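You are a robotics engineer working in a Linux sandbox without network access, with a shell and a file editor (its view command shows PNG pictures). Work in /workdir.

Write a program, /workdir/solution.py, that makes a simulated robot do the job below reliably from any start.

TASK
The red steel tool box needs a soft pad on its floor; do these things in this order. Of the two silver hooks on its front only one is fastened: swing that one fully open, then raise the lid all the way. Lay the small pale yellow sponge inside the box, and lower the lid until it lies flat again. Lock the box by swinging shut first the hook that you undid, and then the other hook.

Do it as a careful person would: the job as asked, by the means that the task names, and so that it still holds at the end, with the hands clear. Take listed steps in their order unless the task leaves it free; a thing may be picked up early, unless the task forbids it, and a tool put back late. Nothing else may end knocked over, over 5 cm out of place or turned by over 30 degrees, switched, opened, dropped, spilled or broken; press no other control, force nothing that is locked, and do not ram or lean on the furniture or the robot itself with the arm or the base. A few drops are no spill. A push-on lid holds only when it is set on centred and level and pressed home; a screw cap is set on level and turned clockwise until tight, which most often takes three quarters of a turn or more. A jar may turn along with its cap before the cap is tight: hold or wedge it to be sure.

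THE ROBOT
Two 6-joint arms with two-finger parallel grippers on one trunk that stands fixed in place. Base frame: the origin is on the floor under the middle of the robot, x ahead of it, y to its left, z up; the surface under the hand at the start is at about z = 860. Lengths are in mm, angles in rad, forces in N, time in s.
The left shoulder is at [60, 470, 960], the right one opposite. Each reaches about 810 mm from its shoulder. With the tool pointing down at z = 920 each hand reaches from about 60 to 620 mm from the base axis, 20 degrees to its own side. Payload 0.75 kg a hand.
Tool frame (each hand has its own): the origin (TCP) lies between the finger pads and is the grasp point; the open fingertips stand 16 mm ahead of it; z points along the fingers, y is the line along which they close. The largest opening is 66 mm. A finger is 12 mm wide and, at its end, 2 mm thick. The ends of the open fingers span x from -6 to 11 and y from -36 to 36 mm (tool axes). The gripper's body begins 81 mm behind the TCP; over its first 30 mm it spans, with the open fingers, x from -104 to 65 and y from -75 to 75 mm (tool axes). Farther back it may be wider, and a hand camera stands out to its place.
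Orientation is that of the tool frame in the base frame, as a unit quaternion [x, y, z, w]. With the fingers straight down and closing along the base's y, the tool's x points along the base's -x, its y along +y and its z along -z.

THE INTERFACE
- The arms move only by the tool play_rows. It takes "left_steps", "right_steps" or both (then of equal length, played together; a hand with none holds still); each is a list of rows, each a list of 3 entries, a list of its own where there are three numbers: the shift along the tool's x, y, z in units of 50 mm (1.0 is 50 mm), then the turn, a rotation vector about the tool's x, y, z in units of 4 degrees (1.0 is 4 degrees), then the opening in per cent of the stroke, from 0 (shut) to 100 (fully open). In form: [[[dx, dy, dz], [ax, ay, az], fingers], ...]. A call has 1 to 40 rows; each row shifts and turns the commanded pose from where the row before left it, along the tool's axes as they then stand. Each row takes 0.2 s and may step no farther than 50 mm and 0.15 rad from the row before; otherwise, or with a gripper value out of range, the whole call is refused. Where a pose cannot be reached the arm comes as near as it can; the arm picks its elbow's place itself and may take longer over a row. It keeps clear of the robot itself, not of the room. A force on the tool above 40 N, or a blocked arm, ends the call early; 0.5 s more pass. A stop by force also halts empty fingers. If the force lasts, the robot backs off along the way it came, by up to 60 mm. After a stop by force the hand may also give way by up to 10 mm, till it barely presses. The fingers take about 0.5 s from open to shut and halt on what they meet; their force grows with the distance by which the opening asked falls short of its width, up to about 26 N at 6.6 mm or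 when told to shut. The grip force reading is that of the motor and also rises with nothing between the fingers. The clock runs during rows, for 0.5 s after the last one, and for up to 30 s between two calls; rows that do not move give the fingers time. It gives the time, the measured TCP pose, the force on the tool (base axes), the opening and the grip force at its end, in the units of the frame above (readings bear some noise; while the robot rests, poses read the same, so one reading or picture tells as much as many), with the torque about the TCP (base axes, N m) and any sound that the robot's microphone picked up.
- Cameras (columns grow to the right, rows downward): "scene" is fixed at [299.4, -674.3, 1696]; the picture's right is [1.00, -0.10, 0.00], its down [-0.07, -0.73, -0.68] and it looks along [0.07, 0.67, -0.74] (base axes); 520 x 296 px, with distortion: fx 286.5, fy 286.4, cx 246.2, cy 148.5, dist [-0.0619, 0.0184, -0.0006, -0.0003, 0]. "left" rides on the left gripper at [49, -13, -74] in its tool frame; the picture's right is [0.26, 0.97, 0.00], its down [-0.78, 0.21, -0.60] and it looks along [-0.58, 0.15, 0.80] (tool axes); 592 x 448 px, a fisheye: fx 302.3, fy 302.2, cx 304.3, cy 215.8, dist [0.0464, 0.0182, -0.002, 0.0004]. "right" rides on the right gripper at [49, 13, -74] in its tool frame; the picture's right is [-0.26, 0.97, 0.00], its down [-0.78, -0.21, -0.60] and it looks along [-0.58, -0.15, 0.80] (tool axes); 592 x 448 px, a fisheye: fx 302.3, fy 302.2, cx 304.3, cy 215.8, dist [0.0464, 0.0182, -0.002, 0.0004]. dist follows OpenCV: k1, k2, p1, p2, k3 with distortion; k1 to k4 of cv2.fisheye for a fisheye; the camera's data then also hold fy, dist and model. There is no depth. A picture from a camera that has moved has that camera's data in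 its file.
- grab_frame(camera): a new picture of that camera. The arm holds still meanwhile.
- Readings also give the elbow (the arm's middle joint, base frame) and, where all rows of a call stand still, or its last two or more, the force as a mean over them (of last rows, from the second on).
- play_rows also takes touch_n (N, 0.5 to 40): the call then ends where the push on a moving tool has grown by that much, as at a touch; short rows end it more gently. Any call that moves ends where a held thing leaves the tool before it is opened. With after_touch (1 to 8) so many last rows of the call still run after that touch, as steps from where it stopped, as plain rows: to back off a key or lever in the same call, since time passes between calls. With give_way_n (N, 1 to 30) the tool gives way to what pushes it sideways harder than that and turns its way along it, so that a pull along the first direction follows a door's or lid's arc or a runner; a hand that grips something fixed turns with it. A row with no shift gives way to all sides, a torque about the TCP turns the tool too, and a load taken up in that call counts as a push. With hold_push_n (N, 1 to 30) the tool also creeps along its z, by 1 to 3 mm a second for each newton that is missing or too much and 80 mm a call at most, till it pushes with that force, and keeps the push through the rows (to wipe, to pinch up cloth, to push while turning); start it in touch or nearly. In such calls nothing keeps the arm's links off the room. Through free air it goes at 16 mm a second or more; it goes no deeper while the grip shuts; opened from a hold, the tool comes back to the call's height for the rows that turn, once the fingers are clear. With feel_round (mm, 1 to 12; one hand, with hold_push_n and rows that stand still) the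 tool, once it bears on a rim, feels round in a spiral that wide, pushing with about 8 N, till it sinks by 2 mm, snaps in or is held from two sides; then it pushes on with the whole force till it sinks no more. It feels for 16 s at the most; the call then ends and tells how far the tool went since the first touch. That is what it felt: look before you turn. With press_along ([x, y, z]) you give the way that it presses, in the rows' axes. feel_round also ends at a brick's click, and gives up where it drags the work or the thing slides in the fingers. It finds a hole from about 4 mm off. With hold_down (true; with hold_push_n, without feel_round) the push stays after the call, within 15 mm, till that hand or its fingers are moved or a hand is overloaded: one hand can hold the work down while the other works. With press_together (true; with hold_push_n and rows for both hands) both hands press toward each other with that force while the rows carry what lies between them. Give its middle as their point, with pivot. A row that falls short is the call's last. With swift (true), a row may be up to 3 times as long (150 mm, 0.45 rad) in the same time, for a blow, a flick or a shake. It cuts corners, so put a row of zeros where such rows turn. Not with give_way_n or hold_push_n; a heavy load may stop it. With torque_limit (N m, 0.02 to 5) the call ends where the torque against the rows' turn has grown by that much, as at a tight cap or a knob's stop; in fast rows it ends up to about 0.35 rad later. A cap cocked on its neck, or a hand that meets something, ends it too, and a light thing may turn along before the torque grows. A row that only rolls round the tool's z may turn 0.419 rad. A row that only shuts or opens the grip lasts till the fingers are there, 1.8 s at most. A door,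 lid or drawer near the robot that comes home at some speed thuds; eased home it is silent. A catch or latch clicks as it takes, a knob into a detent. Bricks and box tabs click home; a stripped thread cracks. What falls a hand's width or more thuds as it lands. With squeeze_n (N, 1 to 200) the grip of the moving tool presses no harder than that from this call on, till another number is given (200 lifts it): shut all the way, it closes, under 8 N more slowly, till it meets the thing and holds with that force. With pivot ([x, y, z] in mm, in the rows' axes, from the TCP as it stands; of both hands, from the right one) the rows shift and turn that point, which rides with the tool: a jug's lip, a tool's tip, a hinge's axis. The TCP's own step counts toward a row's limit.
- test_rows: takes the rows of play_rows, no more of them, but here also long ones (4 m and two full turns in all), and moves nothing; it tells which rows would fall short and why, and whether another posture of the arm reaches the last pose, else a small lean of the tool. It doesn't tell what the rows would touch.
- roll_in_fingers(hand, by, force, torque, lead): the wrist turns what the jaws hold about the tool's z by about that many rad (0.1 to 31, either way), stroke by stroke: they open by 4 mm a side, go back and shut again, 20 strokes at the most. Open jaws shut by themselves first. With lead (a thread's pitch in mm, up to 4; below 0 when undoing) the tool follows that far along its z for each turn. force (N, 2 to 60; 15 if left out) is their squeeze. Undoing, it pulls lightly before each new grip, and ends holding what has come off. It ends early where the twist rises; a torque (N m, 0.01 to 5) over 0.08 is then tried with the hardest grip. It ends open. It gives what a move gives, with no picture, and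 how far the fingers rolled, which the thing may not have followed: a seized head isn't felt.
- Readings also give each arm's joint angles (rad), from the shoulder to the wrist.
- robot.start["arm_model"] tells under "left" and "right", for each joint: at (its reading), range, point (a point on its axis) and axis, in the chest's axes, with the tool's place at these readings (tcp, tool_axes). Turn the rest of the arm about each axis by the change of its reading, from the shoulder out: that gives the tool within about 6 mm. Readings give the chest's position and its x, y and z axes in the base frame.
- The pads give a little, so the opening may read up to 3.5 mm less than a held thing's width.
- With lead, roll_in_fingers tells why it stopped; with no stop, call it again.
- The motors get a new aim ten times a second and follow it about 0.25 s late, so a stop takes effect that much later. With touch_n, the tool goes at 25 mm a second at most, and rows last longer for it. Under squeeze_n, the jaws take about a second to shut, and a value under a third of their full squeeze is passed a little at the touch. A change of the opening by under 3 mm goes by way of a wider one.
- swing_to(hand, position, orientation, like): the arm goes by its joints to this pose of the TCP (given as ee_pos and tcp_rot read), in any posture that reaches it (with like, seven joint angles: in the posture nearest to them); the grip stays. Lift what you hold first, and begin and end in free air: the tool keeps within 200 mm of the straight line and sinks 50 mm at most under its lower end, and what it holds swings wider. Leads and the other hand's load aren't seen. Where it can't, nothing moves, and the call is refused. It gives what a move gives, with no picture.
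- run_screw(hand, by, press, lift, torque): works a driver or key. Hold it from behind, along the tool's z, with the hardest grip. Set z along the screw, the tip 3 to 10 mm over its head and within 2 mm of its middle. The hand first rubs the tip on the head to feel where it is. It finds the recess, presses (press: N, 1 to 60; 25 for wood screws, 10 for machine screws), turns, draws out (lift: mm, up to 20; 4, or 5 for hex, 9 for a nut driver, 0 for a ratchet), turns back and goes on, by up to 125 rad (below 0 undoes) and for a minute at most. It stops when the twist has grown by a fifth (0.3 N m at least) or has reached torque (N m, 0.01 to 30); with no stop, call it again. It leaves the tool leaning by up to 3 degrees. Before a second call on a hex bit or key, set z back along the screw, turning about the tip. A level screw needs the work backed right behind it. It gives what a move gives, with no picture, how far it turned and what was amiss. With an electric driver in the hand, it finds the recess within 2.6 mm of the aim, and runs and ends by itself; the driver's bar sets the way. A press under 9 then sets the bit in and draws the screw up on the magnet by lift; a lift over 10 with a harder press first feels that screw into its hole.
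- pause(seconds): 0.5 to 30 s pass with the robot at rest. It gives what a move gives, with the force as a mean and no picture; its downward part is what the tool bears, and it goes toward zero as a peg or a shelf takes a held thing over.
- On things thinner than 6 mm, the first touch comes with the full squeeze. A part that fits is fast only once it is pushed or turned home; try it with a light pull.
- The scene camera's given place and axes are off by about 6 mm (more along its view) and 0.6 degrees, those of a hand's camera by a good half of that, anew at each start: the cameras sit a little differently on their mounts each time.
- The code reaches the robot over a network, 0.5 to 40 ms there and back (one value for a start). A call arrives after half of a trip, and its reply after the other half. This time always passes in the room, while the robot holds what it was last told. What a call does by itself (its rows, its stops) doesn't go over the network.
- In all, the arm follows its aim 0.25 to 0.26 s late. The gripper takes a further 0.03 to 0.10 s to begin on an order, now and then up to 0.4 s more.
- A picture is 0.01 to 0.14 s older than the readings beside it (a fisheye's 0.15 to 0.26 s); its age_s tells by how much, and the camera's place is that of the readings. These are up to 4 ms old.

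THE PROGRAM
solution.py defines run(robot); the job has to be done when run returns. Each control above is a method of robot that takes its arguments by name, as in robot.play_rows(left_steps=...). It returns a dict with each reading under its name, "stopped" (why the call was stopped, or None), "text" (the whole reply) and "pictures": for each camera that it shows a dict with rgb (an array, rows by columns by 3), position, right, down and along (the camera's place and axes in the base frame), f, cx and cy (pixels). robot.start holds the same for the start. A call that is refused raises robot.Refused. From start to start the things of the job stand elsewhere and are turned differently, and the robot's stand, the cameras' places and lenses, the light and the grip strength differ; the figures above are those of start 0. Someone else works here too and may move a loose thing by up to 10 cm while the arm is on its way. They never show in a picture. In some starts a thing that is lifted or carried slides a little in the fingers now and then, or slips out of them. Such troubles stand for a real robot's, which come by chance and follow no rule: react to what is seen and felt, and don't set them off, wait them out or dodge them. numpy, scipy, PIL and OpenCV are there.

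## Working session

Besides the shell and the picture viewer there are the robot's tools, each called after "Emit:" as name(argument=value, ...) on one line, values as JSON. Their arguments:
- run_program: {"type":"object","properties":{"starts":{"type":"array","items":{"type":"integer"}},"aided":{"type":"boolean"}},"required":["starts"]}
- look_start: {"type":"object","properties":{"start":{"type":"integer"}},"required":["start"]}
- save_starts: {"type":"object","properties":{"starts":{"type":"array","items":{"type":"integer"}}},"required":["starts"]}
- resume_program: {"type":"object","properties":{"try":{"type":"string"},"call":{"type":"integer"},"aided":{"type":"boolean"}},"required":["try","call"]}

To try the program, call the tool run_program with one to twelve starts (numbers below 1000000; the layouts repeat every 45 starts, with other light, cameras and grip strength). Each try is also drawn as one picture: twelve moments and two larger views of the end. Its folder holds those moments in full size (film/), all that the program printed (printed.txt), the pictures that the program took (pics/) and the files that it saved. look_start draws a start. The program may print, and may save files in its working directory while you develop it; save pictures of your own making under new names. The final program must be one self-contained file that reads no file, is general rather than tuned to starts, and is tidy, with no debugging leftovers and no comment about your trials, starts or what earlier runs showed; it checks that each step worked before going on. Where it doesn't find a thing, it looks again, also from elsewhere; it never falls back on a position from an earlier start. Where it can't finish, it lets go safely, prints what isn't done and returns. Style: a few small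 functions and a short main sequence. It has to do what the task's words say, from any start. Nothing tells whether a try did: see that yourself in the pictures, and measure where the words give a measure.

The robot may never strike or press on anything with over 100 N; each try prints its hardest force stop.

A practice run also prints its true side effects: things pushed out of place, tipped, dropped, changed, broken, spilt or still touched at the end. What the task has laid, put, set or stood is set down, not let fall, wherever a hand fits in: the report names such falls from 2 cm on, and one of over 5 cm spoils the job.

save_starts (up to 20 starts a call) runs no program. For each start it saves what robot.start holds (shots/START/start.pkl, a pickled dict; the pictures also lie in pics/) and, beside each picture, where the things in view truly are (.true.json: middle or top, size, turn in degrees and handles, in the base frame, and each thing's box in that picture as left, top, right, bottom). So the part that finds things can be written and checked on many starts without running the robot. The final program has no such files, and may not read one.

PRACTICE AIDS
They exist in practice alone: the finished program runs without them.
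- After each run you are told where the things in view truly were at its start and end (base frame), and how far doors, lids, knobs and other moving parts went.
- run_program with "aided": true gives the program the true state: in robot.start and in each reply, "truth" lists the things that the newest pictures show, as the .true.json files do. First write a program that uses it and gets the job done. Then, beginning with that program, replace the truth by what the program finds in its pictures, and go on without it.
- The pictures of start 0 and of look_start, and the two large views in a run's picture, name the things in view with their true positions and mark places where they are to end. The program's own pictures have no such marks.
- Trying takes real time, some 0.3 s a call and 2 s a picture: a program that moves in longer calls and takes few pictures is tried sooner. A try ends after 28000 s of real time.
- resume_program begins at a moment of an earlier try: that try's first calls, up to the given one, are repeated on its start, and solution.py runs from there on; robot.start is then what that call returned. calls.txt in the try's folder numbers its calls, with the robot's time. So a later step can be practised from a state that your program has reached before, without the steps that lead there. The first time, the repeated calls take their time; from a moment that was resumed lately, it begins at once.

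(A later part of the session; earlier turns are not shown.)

```bash
cd /workdir && cat src/6_job.py
```

```text
# ---------------------------------------------------------------- the job

class Job:
    """The two arms, what is known of the box and the sponge, and the steps of the work."""

    def __init__(self, robot):
        self.robot, self.arms = robot, {1: Arm(robot, "left"), -1: Arm(robot, "right")}
        self.scene_camera = self.box = self.sponge = self.fastened = None
        self.home = self.edge = self.track = self.stations = None
        self.station, self.busy = 0, list(self.arms.values())
        self.touched_box = self.touched_sponge = self.had_setback = False

    # ------------------------------------------------------------ seeing

    def scene_view(self):
        return View(self.robot.grab_frame(camera="scene")["pictures"]["scene"], self.scene_camera)

    def follow_box(self):
        """Note where the scene camera shows the box now, unless an arm hides it."""
        view = self.scene_view()
        seen, agree = fit_box(view, self.box, self.box.pose, (10, 10, 0.5, 0.1, 0.1, 3), (12, 8, 5, 3, 3))
        dbg_scene(self, view, seen, agree) #DBG
        if agree.sum() > 70:
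            self.box.pose = on_table(*flat(seen))

    def look(self, arm, doubt, must_see=True):
        """Learn from a hand's picture where that hand is; the doubt scales how far off it may be."""
        view, spread, reaches = arm.view(), doubt * np.repeat([3, 0.5], 3), (70, 40, 20, 10, 5, 3, 3)
        fits = [fit_box(view, self.box, arm.pose, spread, reaches[n:]) for n in ((2, 3, 0) if doubt > 1 else (2, 3))]
        seen, agree = max(fits, key=lambda fit: fit[1].sum())
        dbg_look(self, arm, view, seen, agree) #DBG
        hand = self.box.pose @ inv(seen) @ arm.pose
        if agree.sum() >= max(30, len(agree) / 2) and norm((hand - arm.pose)[:3, 3]) < 55:
            arm.learn(hand)
            view.camera = arm.pose @ arm.mount
        elif must_see or len(agree) > 70:
            raise Trouble(f"the {arm.name} camera does not show the box where it was expected")
        return view

    def lookouts(self):
        """Each arm in turn, in the pose from which its camera overlooks the table."""
        for arm in self.arms.values():
            if arm.rest is not arm.lookout:
                self.travel(self.take(arm.side), arm.lookout)
            yield arm

    def outline_box(self, scene, lids, yaws):
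        """A rough pose of the box, and its lid's angle; the hands look too if the scene camera's view is poor."""
        matches = []
        for view in itertools.chain([scene], (arm.view() for arm in self.lookouts())):
            matches += [(*find_box(view, lid, yaws), lid) for lid in lids]
            place, fill, lid = max(matches, key=lambda match: match[1])
            print('outline', round(fill, 2), lid) #DBG
            if fill > 0.9:
                break
        if fill < 0.5:
            raise Trouble("the box was not found")
        return on_table(*flat(place)), lid

    def survey(self):
        """Find the box and its lid anew with all three cameras, and the sponge if they show it."""
        self.park()
        scene, first = self.scene_view(), not self.touched_box
        lids, yaws = ([0], (0, 60, 120)) if first else ([0, LID_OPEN], [flat(self.box.pose)[2]])
        box = Box(*self.outline_box(scene, lids, yaws), [None, None] if first else self.box.hooks)
        spread = (15, 15, 6, 0.6, 0.6, 5) if first else (15, 15, 1, 0.1, 0.1, 5)
        seen, agree = fit_box(scene, box, box.pose, spread, (25, 15, 8, 5, 3, 3))
        print('survey', flat(seen).round(1), agree.mean().round(2)) #DBG
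        if agree.sum() < 70:
            raise Trouble("the box was not seen clearly")
        self.box, box.pose = box, on_table(*flat(seen))
        self.scene_camera = scene.camera = box.pose @ inv(seen) @ scene.camera
        hand_views = [self.look(arm, 5, must_see=first) for arm in self.lookouts()]
        turned = Box(box.pose @ turn("z", 180), 0, box.hooks)
        if first: print('front', front_evidence(hand_views, box), front_evidence(hand_views, turned)) #DBG
        if first and front_evidence(hand_views, turned) > front_evidence(hand_views, box):
            self.box = turned
        self.sponge = find_sponge([scene, *hand_views])
        return [scene, *hand_views]

    def views_from_above(self):
        """Look down on the table from one place after another."""
        for side, twist in itertools.product((-1, 1), (-25, -75)):
            arm = self.take(side)
            self.travel(arm, links(side, np.array([-60 * side, 5, 48, 0, 120, twist * side]))[2])
            yield arm.view()

    def seek_sponge(self):
        """Look for the sponge if its place is not known."""
        views = self.views_from_above()
        while self.sponge is None:
            view = next(views, None)
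            if view is None:
                raise Trouble("the sponge was not found")
            self.sponge = find_sponge([view])

    def measure_hook(self, view, index):
        self.box.hooks[index] = hook_angle(view, self.box, index)
        print('hook', index, self.box.hooks[index]) #DBG
        if self.box.hooks[index] is None:
            raise Trouble("a hook could not be made out")
        return self.box.hooks[index]

    # ------------------------------------------------------------ getting there

    def travel(self, arm, goal):
        arm.travel(goal, TABLE + (355 if self.box and self.box.lid else 255))

    def park(self, but=None):
        for arm in [arm for arm in self.busy if arm is not but]:
            self.travel(arm, arm.rest)
            arm.grip(STROKE)
            self.busy.remove(arm)

    def take(self, side):
        """The arm on that side; the other one goes out of the way."""
        self.park(but=self.arms[side])
        self.busy = [self.arms[side]]
        return self.arms[side]

    def choose(self, plan, motion=np.eye(4)):
        """The arm and the path that suit a plan best, where the box may make a motion on the way."""
        strain, side, path = easiest(self.box.pose @ motion, plan)
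        print('plan', side, round(strain, 2), joints_for(side, self.box.pose @ motion @ path)[1].max().round(), path[1, :3, 2].round(2), path[-2, :3, 2].round(2)) #DBG
        if strain > STRAIN_LIMIT:
            raise Trouble("no arm can reach the work")
        return self.take(side), path

    def approach(self, plan, motion=np.eye(4)):
        """Bring a hand to the first pose of a plan, and look at the box from there."""
        (arm, path), planned = self.choose(plan, motion), self.box.pose
        self.travel(arm, planned @ path[0])
        self.follow_box()
        if norm((self.box.pose - planned)[:3, 3]) > 25:
            raise Trouble("the box has been moved")
        return arm, path, self.look(arm, 3)

    def home_in(self, arm, target, tolerance):
        """Move to a pose in the box's frame, and look and correct until the hand is there."""
        for _ in range(3):
            arm.move(self.box.pose @ target, 6)
            self.look(arm, 1, must_see=False)
            print('   off', ((inv(self.box.pose) @ arm.pose)[:3, 3] - target[:3, 3]).round(1)) #DBG
            if norm((self.box.pose @ target - arm.pose)[:3, 3]) < tolerance:
                break
        self.touched_box = True

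    # ------------------------------------------------------------ handling

    def pinch(self, arm, path, opening, tolerance):
        """Go on from the path's first pose and take hold of the handle or the pin."""
        arm.grip(opening)
        self.home_in(arm, path[1] @ shift(0, 0, -28), tolerance)
        arm.move(self.box.pose @ path[1], 5)
        width = arm.grip(0)
        print('pinch', width, ((inv(self.box.pose) @ arm.pose)[:3, 3] - path[1, :3, 3]).round(1)) #DBG
        if not 2.5 < width < 15:
            raise Trouble("the fingers shut on nothing that they should hold")

    def carry(self, arm, poses, steps, resting=False):
        """Take what is held through the poses. If the way stays blocked, take it back, unless it rests on the table."""
        held, way, at = arm.width, np.concatenate([[arm.pose], poses]), 0
        for _ in range(3):
            with suppress(Trouble):
                arm.move(poses[at:], np.broadcast_to(steps, len(poses))[at:])
            print('carried', arm.width, (arm.pose - poses[-1])[:3, 3].round(1)) #DBG
            if arm.width < held / 2:
                raise Trouble("the fingers lost their hold")
            gaps = norm((way - arm.pose)[:, :3, 3], axis=1)
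            if gaps[-1] < 18:
                return
            at = gaps[:-1].argmin()
            if abs(arm.width - held) > 1:  # it has shifted in the fingers and may be wedged
                break
        if not resting:
            arm.move(way[at::-1])
        raise Trouble("the way was blocked")

    def sweep(self, arm, path):
        """Go along the box's front pose by pose, making up for the drift toward it or away from it."""
        drift = 0
        for target in path:
            arm.move(self.box.pose @ shift(0, -drift, 0) @ target, 4)
            drift = np.clip(drift + 0.7 * (inv(self.box.pose) @ arm.pose - target)[1, 3], -4, 4)
            SW.append(round((inv(self.box.pose) @ arm.pose - target)[1, 3], 1)) #DBG
        print('sweep', *SW); SW.clear() #DBG

    def withdraw(self, arm, opening, target):
        """Open the fingers that far, rocking the hand if they stick, and draw back to the target."""
        for rock in (10, -20):
            if arm.grip(opening) < opening - 8:
                print('stuck', arm.width) #DBG
                arm.move(arm.pose @ turn("y", rock), 4)
        arm.move(target)
        arm.grip(STROKE)

    # ------------------------------------------------------------ moving the box

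    def plan_track(self):
        """Choose the box's way past the sponge, and where on it the box has to stand for the hooks and for the lid."""
        hook_plans, options = [hook_plan(index, goal) for index in (0, 1) for goal in (0, HOOK_OPEN)], []
        for swivel in (0, 12, 24):
            track = clear_track(self.home, self.sponge, self.edge, swivel)
            options.append((*choose_stations(track, hook_plans, self.sponge), track))
            if options[-1][0] < 1:
                break
        strain, *self.stations, self.track = min(options, key=lambda option: option[0])
        print('track', self.edge, self.track.round().tolist(), round(strain, 2), self.stations) #DBG
        if self.station < 2:  # the box is not past the sponge yet
            self.station = 0

    def mind_sponge(self, goal):
        """Plan another track if the sponge has been put where the box would run into it."""
        sponge = find_sponge([self.scene_view(), *(arm.view() for arm in self.arms.values() if arm not in self.busy)])
        if sponge is not None:
            gaps = clearance(np.array([self.box.pose, *between(self.box.pose, goal, 20, 5)]), sponge)
            print('mind', gaps[0].round(), gaps.min().round(), (sponge - self.sponge)[:2, 3].round()) #DBG
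            if gaps.min() < min(30, gaps[0] - 10):
                self.sponge = sponge
                self.plan_track()
                raise Trouble("the sponge lies in the box's way")

    def slide(self, goal):
        """Slide the box by its handle; gripped beside its middle, it turns on the way."""
        for attempt in range(4):
            x, y, yaw = flat(inv(self.box.pose) @ on_table(*goal))
            if np.hypot(x, y) < 18:
                return
            if attempt == 3 or self.box.lid:
                raise Trouble("the box cannot be slid to where it should stand")
            offset = np.clip(np.radians(yaw) * BOX_GYRATION ** 2 * y / (x ** 2 + y ** 2 + 50 ** 2), -30, 30)
            motion = shift(x, y, 0) @ turn("z", np.degrees(offset * y / BOX_GYRATION ** 2))
            arm, path, _ = self.approach(slide_plan(offset), np.array([np.eye(4)] * 2 + [motion] * 2))
            if not self.touched_sponge:
                self.mind_sponge(self.box.pose @ motion)
            self.pinch(arm, path, 40, 4)
            before = self.box.pose #DBG
            self.box.pose = on_table(*goal[:2], flat(self.box.pose @ motion)[2])
            end = self.box.pose @ path[1]
            self.carry(arm, np.array([shift(8 * unit((end - arm.pose)[:3, 3])) @ end, end]), 10, resting=True)
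            self.withdraw(arm, 40, self.box.pose @ path[-1])
            self.follow_box()
            print('slid', np.round([x, y, yaw]), 'offset', round(offset), 'got', flat(inv(before) @ self.box.pose).round(1)) #DBG

    def go_to(self, station):
        """Slide the box along its track, corner by corner."""
        corners = [corner for corner in (1, 2) if (corner - self.station) * (corner - station) < 0]
        for stop in sorted([*corners, station], key=lambda stop: abs(stop - self.station)):
            self.slide(point_on(self.track, stop))
            self.station = stop

    def make_room(self, sponge):
        """If no arm can fetch the sponge from the table, slide the box to a better place for that."""
        strain = easiest(self.box.pose, sponge_plan(inv(self.box.pose) @ sponge))[0]
        if strain > STRAIN_LIMIT and clearance(self.box.pose, sponge) > 0:
            print('make room', strain) #DBG
            self.plan_track()
            self.swing_lid(0)
            self.swing_lid(LID_OPEN)

    # ------------------------------------------------------------ the steps

    def prepare(self):
        views = self.survey()
        self.home, self.edge = flat(self.box.pose), table_edge(views, self.box)
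        self.seek_sponge()
        self.plan_track()

    def unhook(self):
        if self.fastened is None:
            self.go_to(self.stations[0])
            _, _, view = self.approach(hook_plan(0, HOOK_OPEN))
            self.fastened = int(self.measure_hook(view, 0) > HOOK_OPEN / 3)
        self.swing_hook(self.fastened, HOOK_OPEN)

    def swing_hook(self, index, goal):
        self.go_to(self.stations[0])
        for attempt in range(3):
            arm, path, _ = self.approach(hook_plan(index, goal, attempt))
            arm.grip(0)
            self.home_in(arm, path[1] @ shift(0, 0, -14), 3)
            self.box.hooks[index] = None
            self.sweep(arm, path[1:-1])
            print('pushed', ((inv(self.box.pose) @ arm.pose)[:3, 3] - path[-2, :3, 3]).round(1)) #DBG
            self.withdraw(arm, 0, self.box.pose @ np.array([path[-3], path[-1]]))
            self.follow_box()
            if abs(self.measure_hook(self.look(arm, 2), index) - goal) < 2 + attempt:
                self.box.hooks[index] = goal
                return
        raise Trouble("the hook did not swing all the way")

    def swing_lid(self, goal):
        if self.box.lid == goal:
            return
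        if goal == LID_OPEN:
            self.go_to(self.stations[1])
        arm, path, _ = self.approach(lid_plan(self.box.lid, goal))
        self.pinch(arm, path, 26, 1.5)
        arc = np.array([*path[2:-1], shift(0, 0, 0 if goal else -3) @ path[-2]])
        self.carry(arm, self.box.pose @ arc, [8] * (len(arc) - 3) + [2 if goal else 1] * 3)
        self.box.lid = goal
        self.withdraw(arm, 26, self.box.pose @ path[-1])
        self.follow_box()
        self.look(arm, 3)

    def hover_over_sponge(self):
        """Bring a hand over the sponge; gives the arm and its path, fitted to where the sponge is seen from there."""
        for _ in range(4):
            self.seek_sponge()
            planned = on_table(*flat(self.sponge))
            self.make_room(planned)
            arm, path = self.choose(sponge_plan(inv(self.box.pose) @ planned))
            path = self.box.pose @ path
            self.travel(arm, path[0])
            self.sponge = find_sponge([arm.view()])
            if self.sponge is None:
                raise Trouble("the sponge is not where it was")
            arm.learn(shift(0, 0, TABLE - self.sponge[2, 3]) @ arm.pose)  # its size tells how high the hand is
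            x, y, yaw = flat(inv(planned) @ self.sponge)
            yaw = (yaw + 90) % 180 - 90
            print('hover', np.round([x, y, yaw, self.sponge[2, 3] - TABLE])) #DBG
            if np.hypot(x, y) < 20 and abs(yaw) < 15:
                path[:3] = planned @ shift(x, y, 0) @ turn("z", yaw) @ inv(planned) @ path[:3]
                return arm, path
        raise Trouble("the sponge could not be pinned down")

    def lay_sponge(self):
        self.swing_lid(LID_OPEN)
        try:
            arm, path = self.hover_over_sponge()
        except Trouble:
            if self.touched_sponge and any(yellow_area(view, self.box) > 1200 for view in self.views_from_above()):
                print("The sponge slipped into the box and lies out of the fingers' reach there.")
                return
            raise
        self.touched_sponge = True
        arm.move(path[:2], 6)
        width = arm.grip(0, 5)
        print('width', width) #DBG
        if not 8 < width < 55:
            raise Trouble("the fingers missed the sponge")
        self.carry(arm, path[2:8], 10)
        self.withdraw(arm, STROKE, path[8])
        area = yellow_area(arm.view(), self.box)
        arm.move(path[9:])
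        print('laid', area) #DBG
        if area < 1200:
            raise Trouble("the sponge is not seen in the box")

    # ------------------------------------------------------------ setbacks

    def recover(self):
        """Let go, draw back and find everything anew."""
        for arm in self.busy:
            if arm.opening < STROKE or arm.pose[2, 3] < TABLE + 200:
                self.withdraw(arm, np.clip(2.5 * arm.width, arm.opening, STROKE), arm.pose @ shift(0, 0, -45))
        if self.touched_box:
            self.survey()
        else:
            self.prepare()
        self.had_setback = False

    def persist(self, step):
        """Do a named step, trying again after a setback; tells whether it got done."""
        name, action = step
        for _ in range(4):
            try:
                if self.had_setback:
                    self.recover()
                print('==', name) #DBG
                action()
                return True
            except (Trouble, self.robot.Refused) as trouble:
                print(f"Setback, trying to {name}: {trouble}")
                self.had_setback = True
        return False


def run(robot):
    job = Job(robot)
    dbg_start(job) #DBG
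    work = [("find the box and the sponge", job.prepare),
            ("open the fastened hook", job.unhook),
            ("raise the lid", lambda: job.swing_lid(LID_OPEN)),
            ("lay the sponge in the box", job.lay_sponge),
            ("lower the lid", lambda: job.swing_lid(0)),
            ("shut the hook that was undone", lambda: job.swing_hook(job.fastened, 0)),
            ("shut the other hook", lambda: job.swing_hook(1 - job.fastened, 0))]
    clearing_up = [("put the box back", lambda: job.go_to(0)), ("draw the hands back", job.park)]
    not_done = [*itertools.dropwhile(job.persist, work), *itertools.filterfalse(job.persist, clearing_up)]
    print("Not done: " + "; ".join(name for name, _ in not_done) if not_done else "Done.")
```

```bash
cd /workdir && cat src/4_arm.py src/5_plans.py
```

```text
# ---------------------------------------------------------------- the arms

UPPER_ARM, FOREARM, HAND_LENGTH = 305.9, 300, 199.7
JOINT_LOW, JOINT_HIGH = np.array([[-175, -92, 0, -175, 0, -175], [175, 81, 166, 175, 126, 175]])
JOINT_STEPS = np.array([3, 2.5, 3, 6, 5, 7])
ERROR_SPREAD = np.array([1, 1, 1, 3, 2, 2, 8, 8, 4])


def links(side, joints):
    """Frames at the elbow, the wrist and the tool; side is 1 for the left arm and -1 for the right one."""
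    waist, shoulder, elbow, roll, pitch, twist = np.moveaxis(joints, -1, 0)
    E = shift(60, 470 * side, 960) @ turn("z", waist) @ turn("y", shoulder) @ shift(0, 0, UPPER_ARM)
    W = E @ turn("y", elbow) @ shift(0, 0, FOREARM)
    return E, W, W @ turn("z", roll) @ turn("y", pitch) @ turn("z", twist) @ shift(0, 0, HAND_LENGTH)


def joints_for(side, tool, least_bend=0):
    """The joint angles for a pose of the tool, and the wrist's distance from the shoulder."""
    x, y, z = np.moveaxis(tool[..., :3, 3] - HAND_LENGTH * tool[..., :3, 2] - [60, 470 * side, 960], -1, 0)
    reach = norm([x, y, z], axis=0)
    cosine = (reach ** 2 - UPPER_ARM ** 2 - FOREARM ** 2) / (2 * UPPER_ARM * FOREARM)
    bend = np.arccos(np.clip(cosine, -1, np.cos(np.radians(least_bend))))
    shoulder = angle(np.hypot(x, y), z) - angle(FOREARM * np.sin(bend), UPPER_ARM + FOREARM * np.cos(bend))
    hand = turn("y", -shoulder - np.degrees(bend)) @ turn("z", -angle(y, x)) @ tool
    return np.stack([angle(y, x), shoulder, np.degrees(bend), angle(hand[..., 1, 2], hand[..., 0, 2]),
                     angle(norm(hand[..., :2, 2], axis=-1), hand[..., 2, 2]),
                     angle(hand[..., 2, 1], -hand[..., 2, 0])], -1), reach


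def softness(side, joints):
    """How far each joint sags under the arm's weight, and how far friction holds it back."""
    level = turn("z", -joints[0])
    upper, fore, hand = [(level @ T)[:2, 2] for T in links(side, joints)]
    load, twist = 0.89 * upper[0] + 0.32 * fore[0] + 0.23 * hand[0], -0.54 * fore[0] * hand[1]
    sag = [0, 0.43 + load, 0.21 + 0.14 * fore[0] + 0.12 * hand[0], twist, -0.03, 0]
    return np.array(sag), np.array([0.16, 0.65 + 0.6 * abs(load), 0.4, 0.1 + 0.5 * abs(twist), 0.15, 0.15])


def hidden_share(side, tool, eye):
    """The share of the work space that an arm hides from a camera."""
    corners = [(60, 470 * side, 960), *(T[:3, 3] for T in links(side, joints_for(side, tool)[0]))]
    arm = np.linspace(corners[:-1], corners[1:], 7).reshape(-1, 3)
    space = combinations(range(250, 651, 50), range(-300, 401, 50), (TABLE + 20, TABLE + 160))[..., 0].T
    return (norm(np.cross(unit(space - eye)[:, None], arm - eye), axis=-1).min(1) < 80).mean()


def between(start, end, step, turn_step):
    """Poses on the straight way from start to end, no more than a step apart."""
    rotation, offset = spin_of(inv(start) @ end), end[:3, 3] - start[:3, 3]
    count = int(max(norm(offset) / step, norm(rotation) / turn_step)) + 1
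    t = np.arange(1, count + 1)[:, None] / count
    return pose(start[:3, :3] @ spin(t * rotation), start[:3, 3] + t * offset)


def eased(postures):
    """The same way, begun and ended slowly."""
    count = len(postures) + 3
    speeds = np.minimum(np.minimum(np.arange(count) + 1.5, np.arange(count, 0, -1)), 5)
    stations = np.cumsum(speeds) / speeds.sum() * (len(postures) - 1)
    return np.array([np.interp(stations, range(len(postures)), joint) for joint in postures.T]).T


class Arm:
    """One arm. Its joints and its stand are a little off from the readings; pictures teach it by how much."""

    def __init__(self, robot, name):
        self.robot, self.name, self.side = robot, name, 1 if name == "left" else -1
        self.errors, self.sightings = np.zeros(9), []
        self.mount, self.opening = fit_mount(View(robot.start["pictures"][name]), camera_mount(self.side)), STROKE
        self.note(robot.start)
        self.aim, self.heading = None, np.zeros(6)
        self.lookout = shift(190, 380 * self.side, 1270) @ turn("z", -45 * self.side) @ turn("y", 152)
        aside = [links(self.side, np.array([waist * self.side, 3, 52, 0, 115, 0]))[2] for waist in (45, 90, 135)]
        eye = np.array(robot.start["pictures"]["scene"]["position"])
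        self.rest = min([self.lookout, *aside], key=lambda rest: max(hidden_share(self.side, rest, eye), 0.05))

    def note(self, reply):
        rotation = Rotation.from_quat(reply[self.name + "_tcp_rot"]).as_matrix()
        self.joints = joints_for(self.side, pose(rotation, reply[self.name + "_ee_pos"]))[0]
        self.width = reply[self.name + "_gripper_width"]

    def true_pose(self, joints, errors):
        return shift(errors[6:]) @ links(self.side, joints + errors[:6])[2]

    def postures(self, poses):
        """The joint readings with which the hand is truly at these poses; the arm is never quite stretched."""
        return joints_for(self.side, shift(-self.errors[6:]) @ poses, least_bend=15)[0] - self.errors[:6]

    @property
    def pose(self):
        return self.true_pose(self.joints, self.errors)

    def learn(self, seen):
        """Choose the errors that put the hand where it is seen now, and near where it was seen in other postures."""
        def misses(errors):
            gaps = inv(poses) @ self.true_pose(joints, errors)
            return np.append(weights * np.hstack([gaps[:, :3, 3] / 3, spin_of(gaps) / 0.5]), errors / ERROR_SPREAD)

        self.sightings = [s for s in self.sightings if abs(s[0] - self.joints).max() > 12] + [(self.joints, seen)]
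        joints, poses = map(np.array, zip(*self.sightings))
        weights = np.c_[[1] * (len(poses) - 1) + [20]]
        self.errors = least_squares(misses, self.errors).x

    def view(self):
        picture = self.robot.grab_frame(camera=self.name)["pictures"][self.name]
        fingers = [(solid, inv(self.mount) @ T) for T in finger_frames(self.width) for solid in FINGER]
        return View(picture, self.pose @ self.mount, fingers)

    def take_aim(self):
        """Make the commanded pose a known one, since rows count from it."""
        if self.aim is None:
            self.heading = np.zeros(6)
            self.aim = links(self.side, self.joints - softness(self.side, self.joints)[0])[2]
            position, orientation = self.aim[:3, 3].tolist(), Rotation.from_matrix(self.aim[:3, :3]).as_quat().tolist()
            try:
                self.note(self.robot.swing_to(hand=self.name, position=position, orientation=orientation))
            except self.robot.Refused:
                self.aim = links(self.side, self.joints)[2]
        return self.aim

    def play(self, aims, **options):
        """Send the aims as rows, and one more that stands still."""
        for first in range(0, len(aims), 39):
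            part = np.array([self.aim, *aims[first:first + 39]])
            steps = inv(part[:-1]) @ part[1:]
            rows = [[(step[:3, 3] / 50).tolist(), (spin_of(step) / 4).tolist(), 100 * self.opening / STROKE]
                    for step in [*steps, np.eye(4)]]
            reply = self.robot.play_rows(**{self.name + "_steps": rows}, **options)
            self.note(reply)
            stopped = "a pose was out of reach" if "out of reach" in reply["text"] else reply["stopped"]
            self.aim = None if stopped else part[-1]
            if stopped:
                raise Trouble(f"the {self.name} arm was stopped: {stopped}")

    def follow(self, postures):
        """Go through the postures, aiming each joint beyond its sag and its friction."""
        aims, last = [self.take_aim()], self.joints
        start = self.joints #DBG
        for joints in eased(np.array([last, *postures])):
            self.heading, last = np.clip(self.heading + (joints - last) / 0.08, -1, 1), joints
            sag, friction = softness(self.side, joints)
            aim = links(self.side, np.clip(joints - sag + friction * self.heading, JOINT_LOW, JOINT_HIGH))[2]
            aims += list(between(aims[-1], aim, 45, 8))
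        self.play(aims[1:])
        dbg_follow(self, start, joints) #DBG
        if abs(self.joints - last).max() > 8:
            self.aim = None
            raise Trouble(f"the {self.name} arm did not get to where it was sent")

    def move(self, poses, steps=8):
        """Go through the poses in straight lines, by a step a row; each line may have its own step."""
        poses = np.concatenate([[self.pose], np.reshape(poses, (-1, 4, 4))])
        lines = zip(poses, poses[1:], np.broadcast_to(steps, len(poses) - 1))
        way = np.concatenate([between(start, end, step, min(step / 3, 4)) for start, end, step in lines])
        self.follow(self.postures(way))

    def travel(self, goal, height):
        """Go to a pose by the joints, above a height: a long arm draws its shoulder back, a folded one lifts."""
        line, rise = np.linspace(self.joints, self.postures(goal), 12), np.arange(0, 60, 2)
        folded = np.clip((line[:, 2:3] - 70) / 40, 0, 1)
        drawn_back = line[:, None] - (rise * (1 - folded))[..., None] * np.eye(6)[1]
        raised = shift(0, 0, 5 * rise * folded) @ links(self.side, drawn_back)[2]
        lowest = apply(raised, [*HAND_BALLS[:, :3], (0, 0, 0)])[..., 2].min(-1) - 20
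        raised = raised[np.arange(12), np.minimum(lowest, height).argmax(1)]
        route = [line[0], *joints_for(self.side, raised)[0], line[-1]]
        self.follow(np.concatenate([np.linspace(a, b, int(abs((b - a) / JOINT_STEPS).max()) + 2)[1:]
                                    for a, b in zip(route, route[1:])]))

    def grip(self, opening, force=200):
        if opening != self.opening:
            self.opening = opening
            self.play([self.take_aim()] * (8 if force < 200 else 2), squeeze_n=force)
        return self.width


# ---------------------------------------------------------------- plans
# A plan offers many paths of the tool in the box's frame, each from a pose clear of the work and back to one.

Plan = namedtuple("Plan", "paths dislike lid")
FLOOR, STRAIN_LIMIT = 4, 4
MISPLACEMENTS = np.array([(8, 8, 2), (8, -8, -2)])  # x, y, yaw by which a slid box may miss its station
DOWN = turn("y", 180)
WALLS = [block((x - 2, x + 2), (-100, 100), (0, 120)) for x in (-198, 198)] + [
    block((-200, 200), (y - 2, y + 2), (0, 120)) for y in (-98, 98)]
LID_OBSTACLES = [block((-200, 200), (-100, 100), (118, 167)), block((-66, 66), (-3, 3), (160, 203))]


def make_plan(work, dislike, lid, stand_off):
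    before, after = shift(0, 0, -np.broadcast_to(stand_off, 2))
    paths = np.concatenate([work[:, :1] @ before, work, work[:, -1:] @ after], 1)
    return Plan(paths, dislike.ravel(), np.pad(np.broadcast_to(lid, work.shape[1]), 1, "edge"))


def hook_plan(index, goal, attempt=0):
    """The shut fingertips push the hook's tab round its arc.

    On opening they first pass in front of the pin; on shutting they dip toward the pivot to get behind the tab.
    """
    if goal == HOOK_OPEN:
        sense, angles = 1, np.linspace(-25, goal + 4 + 2 * attempt, 10)
        depth, lift = np.interp(angles, (24, 36), (-120.3 + attempt, -114)), 5
    else:
        sense, angles = -1, np.linspace(HOOK_OPEN + 14, goal - 7 - 3 * attempt, 10)
        depth, lift = -112, np.interp(angles, (56, 74), (-5, 5))
    shut, opened, outward, roll = combinations(
        (-20, 0, 15, 30, 45), (15, 25, 35), (6, 10, 15, 22, 35, 50, 65), range(-45, 46, 15))
    along = shut + (opened - shut) * np.clip(angles / HOOK_OPEN, 0, 1)
    hand = turn("y", along) @ turn("x", outward) @ turn("z", 90 + roll) @ DOWN
    skin = apply(turn("y", -angles) @ hand, FINGERTIP_SKIN)
    z = 50 + lift * np.maximum(sense * np.sin(np.radians(along - angles)), 0)
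    heights = skin[..., 2] + z[..., None]
    y = depth - np.where(heights < 66, skin[..., 1], -99).max(-1)
    at_tab = (skin[..., 1] + y[..., None] > -125) & (abs(heights - 53.5) < 9.5)
    x = 9.25 - sense * (1.75 + np.where(at_tab, sense * skin[..., 0], 0).max(-1))
    tips = hook_frame(index, angles) @ shift(x, y, z) @ turn("y", -angles)
    dislike = np.square([roll / 120, (shut - opened) / 100, (opened - 20) / 100, (outward - 40) / 150]).sum(0)
    return make_plan(tips @ hand @ shift(-4.4, 0, -15.2), dislike, 0, 80)


def handle_grip(about, along, flip):
    return turn("x", about) @ turn("y", along) @ turn("z", flip) @ DOWN @ shift(-2.5, 0, -2)


def slide_plan(offset):
    about, along, flip = combinations(range(-50, 51, 10), range(-50, 51, 10), (0, 180))
    grip = shift(offset, 0, HANDLE_Z) @ handle_grip(about, along, flip)
    return make_plan(np.repeat(grip, 2, 1), (about ** 2 + along ** 2) / 150 ** 2, 0, (110, 60))


def lid_plan(start, goal):
    """The handle, or a pin of the lid, is pinched so that it can swivel between the fingers."""
    angles = np.linspace(start, goal, 15)
    share = angles / LID_OPEN

    def carried(x, y, z):
        return shift((lid_frame(angles) @ shift(x, y, z))[..., :3, 3])

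    shut, raised, along, flip = combinations((-40, -25, -10), (-55, -65, -75), (-45, -30, -15, 0, 15, 30, 45), (0, 180))
    by_handle = carried(0 * flip, 0, HANDLE_Z) @ handle_grip(shut + (raised - shut) * share, along, flip)
    x, shut, raised = combinations(HOOK_X, (45, 60), (50, 60, 70))
    by_pin = (carried(x, PIN_Y, PIN_Z) @ turn("x", shut + (raised - shut) * share) @ turn("z", 90) @ DOWN
              @ shift(-2, 0, -8.5 if start else -10.5))  # a pull draws the pin outward, so it is gripped deeper
    dislike = np.concatenate([(along / 150) ** 2, ((raised - shut) / 80) ** 2])
    return make_plan(np.concatenate([by_handle, by_pin]), dislike, angles, 55)


def sponge_plan(sponge):
    """The sponge, at this pose in the box's frame, is gripped across its width and set down level."""
    lean, flip, x, swivel = combinations(range(-48, 49, 12), (0, 180), range(-100, 101, 25), range(-100, 101, 20))
    grip = shift(0, 0, 18) @ turn("y", lean) @ turn("z", flip) @ DOWN @ shift(-3, 0, -5)
    pick, lay = sponge @ grip, shift(x, 0, FLOOR) @ turn("z", angle(sponge[1, 0], sponge[0, 0]) + swivel) @ grip
    above_pick, above_lay = [shift(0, 0, 110) @ T @ shift(0, 0, -50) for T in (pick, lay)]
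    way = [pick, halfway(pick, above_pick), above_pick, halfway(above_pick, above_lay), above_lay,
           halfway(lay, above_lay), lay, halfway(lay, above_lay), above_lay]
    dislike = (lean / 120) ** 2 + (x / 400) ** 2 + (swivel / 300) ** 2
    return make_plan(np.concatenate(way, 1), dislike, LID_OPEN, (70, 0))


def halfway(first, second):
    return pose(first[..., :3, :3], (first[..., :3, 3] + second[..., :3, 3]) / 2)


def crowding(points, radii, lid, wanted):
    """How far balls in the box's frame fall short of the gap wanted to the box and the table."""
    on_lid = apply(inv(lid_frame(lid)), points)
    gaps = [solid.gap(points) for solid in WALLS] + [solid.gap(on_lid) for solid in LID_OBSTACLES] + [points[..., 2]]
    return (np.maximum(1 - (np.min(gaps, 0) - radii) / wanted, 0) ** 2).max(1).sum(-1) * 2


def strains(side, place, plan):
    """How hard each path is for an arm, with the box at this place: 0 is easy, and about 1 is awkward."""
    joints, reach = joints_for(side, place @ plan.paths)
    margins = np.minimum(joints - JOINT_LOW - [0, 0, 0, 0, 14, 0], JOINT_HIGH - joints).min(1)
    strain = (plan.dislike + (np.maximum(reach.max(1) - 500, 0) / 78) ** 2 + 99 * (reach.max(1) > 592)
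              + (np.maximum(1 - margins / 14, 0) ** 2).sum(-1) * 1.5
              + 99 * (abs(np.diff(joints, axis=1)).max((1, 2)) > 100))
    able = strain < 5
    elbow, wrist, _ = [(inv(place) @ T)[..., None, :3, 3] for T in links(side, joints[able])]
    forearm = wrist + (elbow - wrist) * np.linspace(0.2, 1, 5)[:, None]
    strain[able] += (crowding(apply(plan.paths[able], HAND_BALLS[:, :3]), HAND_BALLS[:, 3], plan.lid, 13)
                     + crowding(forearm, 35, plan.lid, 30))
    return strain


def easiest(place, plan):
    """The least strain of any path, with that arm's side and the path."""
    table = np.array([strains(side, place, plan) for side in (1, -1)])
    arm, path = np.unravel_index(table.argmin(), table.shape)
    return table.min(), (1, -1)[arm], plan.paths[path]


def clearance(place, sponge):
    """How far the sponge's middle lies from the box at this place; below 0 it is inside."""
    return SHELL.gap(apply(inv(place) @ sponge, [(0, 0, 14)]))[..., 0]


def clear_track(home, sponge, edge, swivel):
    """Corners (x, y, yaw) of the way along which the box may slide: past the sponge, to the table's edge, along it."""
    x, y, yaw = home
    near, away = min(edge + 105, x), np.sign(y - sponge[1, 3])
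    for aside in y + away * np.r_[0, 25:200:10]:
        corners = np.array([home, (x, aside, yaw), (near, aside, yaw + swivel),
                            (near - 20, away * max(away * aside, 310), yaw + swivel)])
        if clearance(on_table(*np.linspace(corners[1], corners[2], 8).T), sponge).min() > 65:
            break
    return corners


def point_on(track, station):
    return np.array([np.interp(station, range(len(track)), column) for column in track.T])


def choose_stations(track, hook_plans, sponge):
    """The strain with the best stations on the track, the one for the hooks and the one for the lid and sponge."""
    stations = np.r_[0, 1.25:2:0.25, 2:3.01:0.125]
    points = np.array([point_on(track, station) for station in stations])
    hooks, lid = np.full((2, len(stations)), np.inf)
    for i, point in enumerate(points):
        if SHELL.gap(apply(inv(on_table(*point)), [(60, y, 900) for y in (-470, 470)])).min() > 125:
            places = on_table(*(point + MISPLACEMENTS).T)
            hooks[i] = max(easiest(place, plan)[0] for place in places for plan in hook_plans)
            lid[i] = max(easiest(place, plan)[0] for place in places
                         for plan in (lid_plan(0, LID_OPEN), sponge_plan(inv(place) @ sponge)))
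    gaps = norm(points[:, None, :2] - points[:, :2], axis=-1)
    effort = 0.15 * (gaps > 0) + gaps / 1500
    total = (hooks + effort[0] / 2)[:, None] + (lid + effort[0] / 2) + effort
    i, j = np.unravel_index(total.argmin(), total.shape)
    return max(hooks[i], lid[j]), stations[i], stations[j]
```

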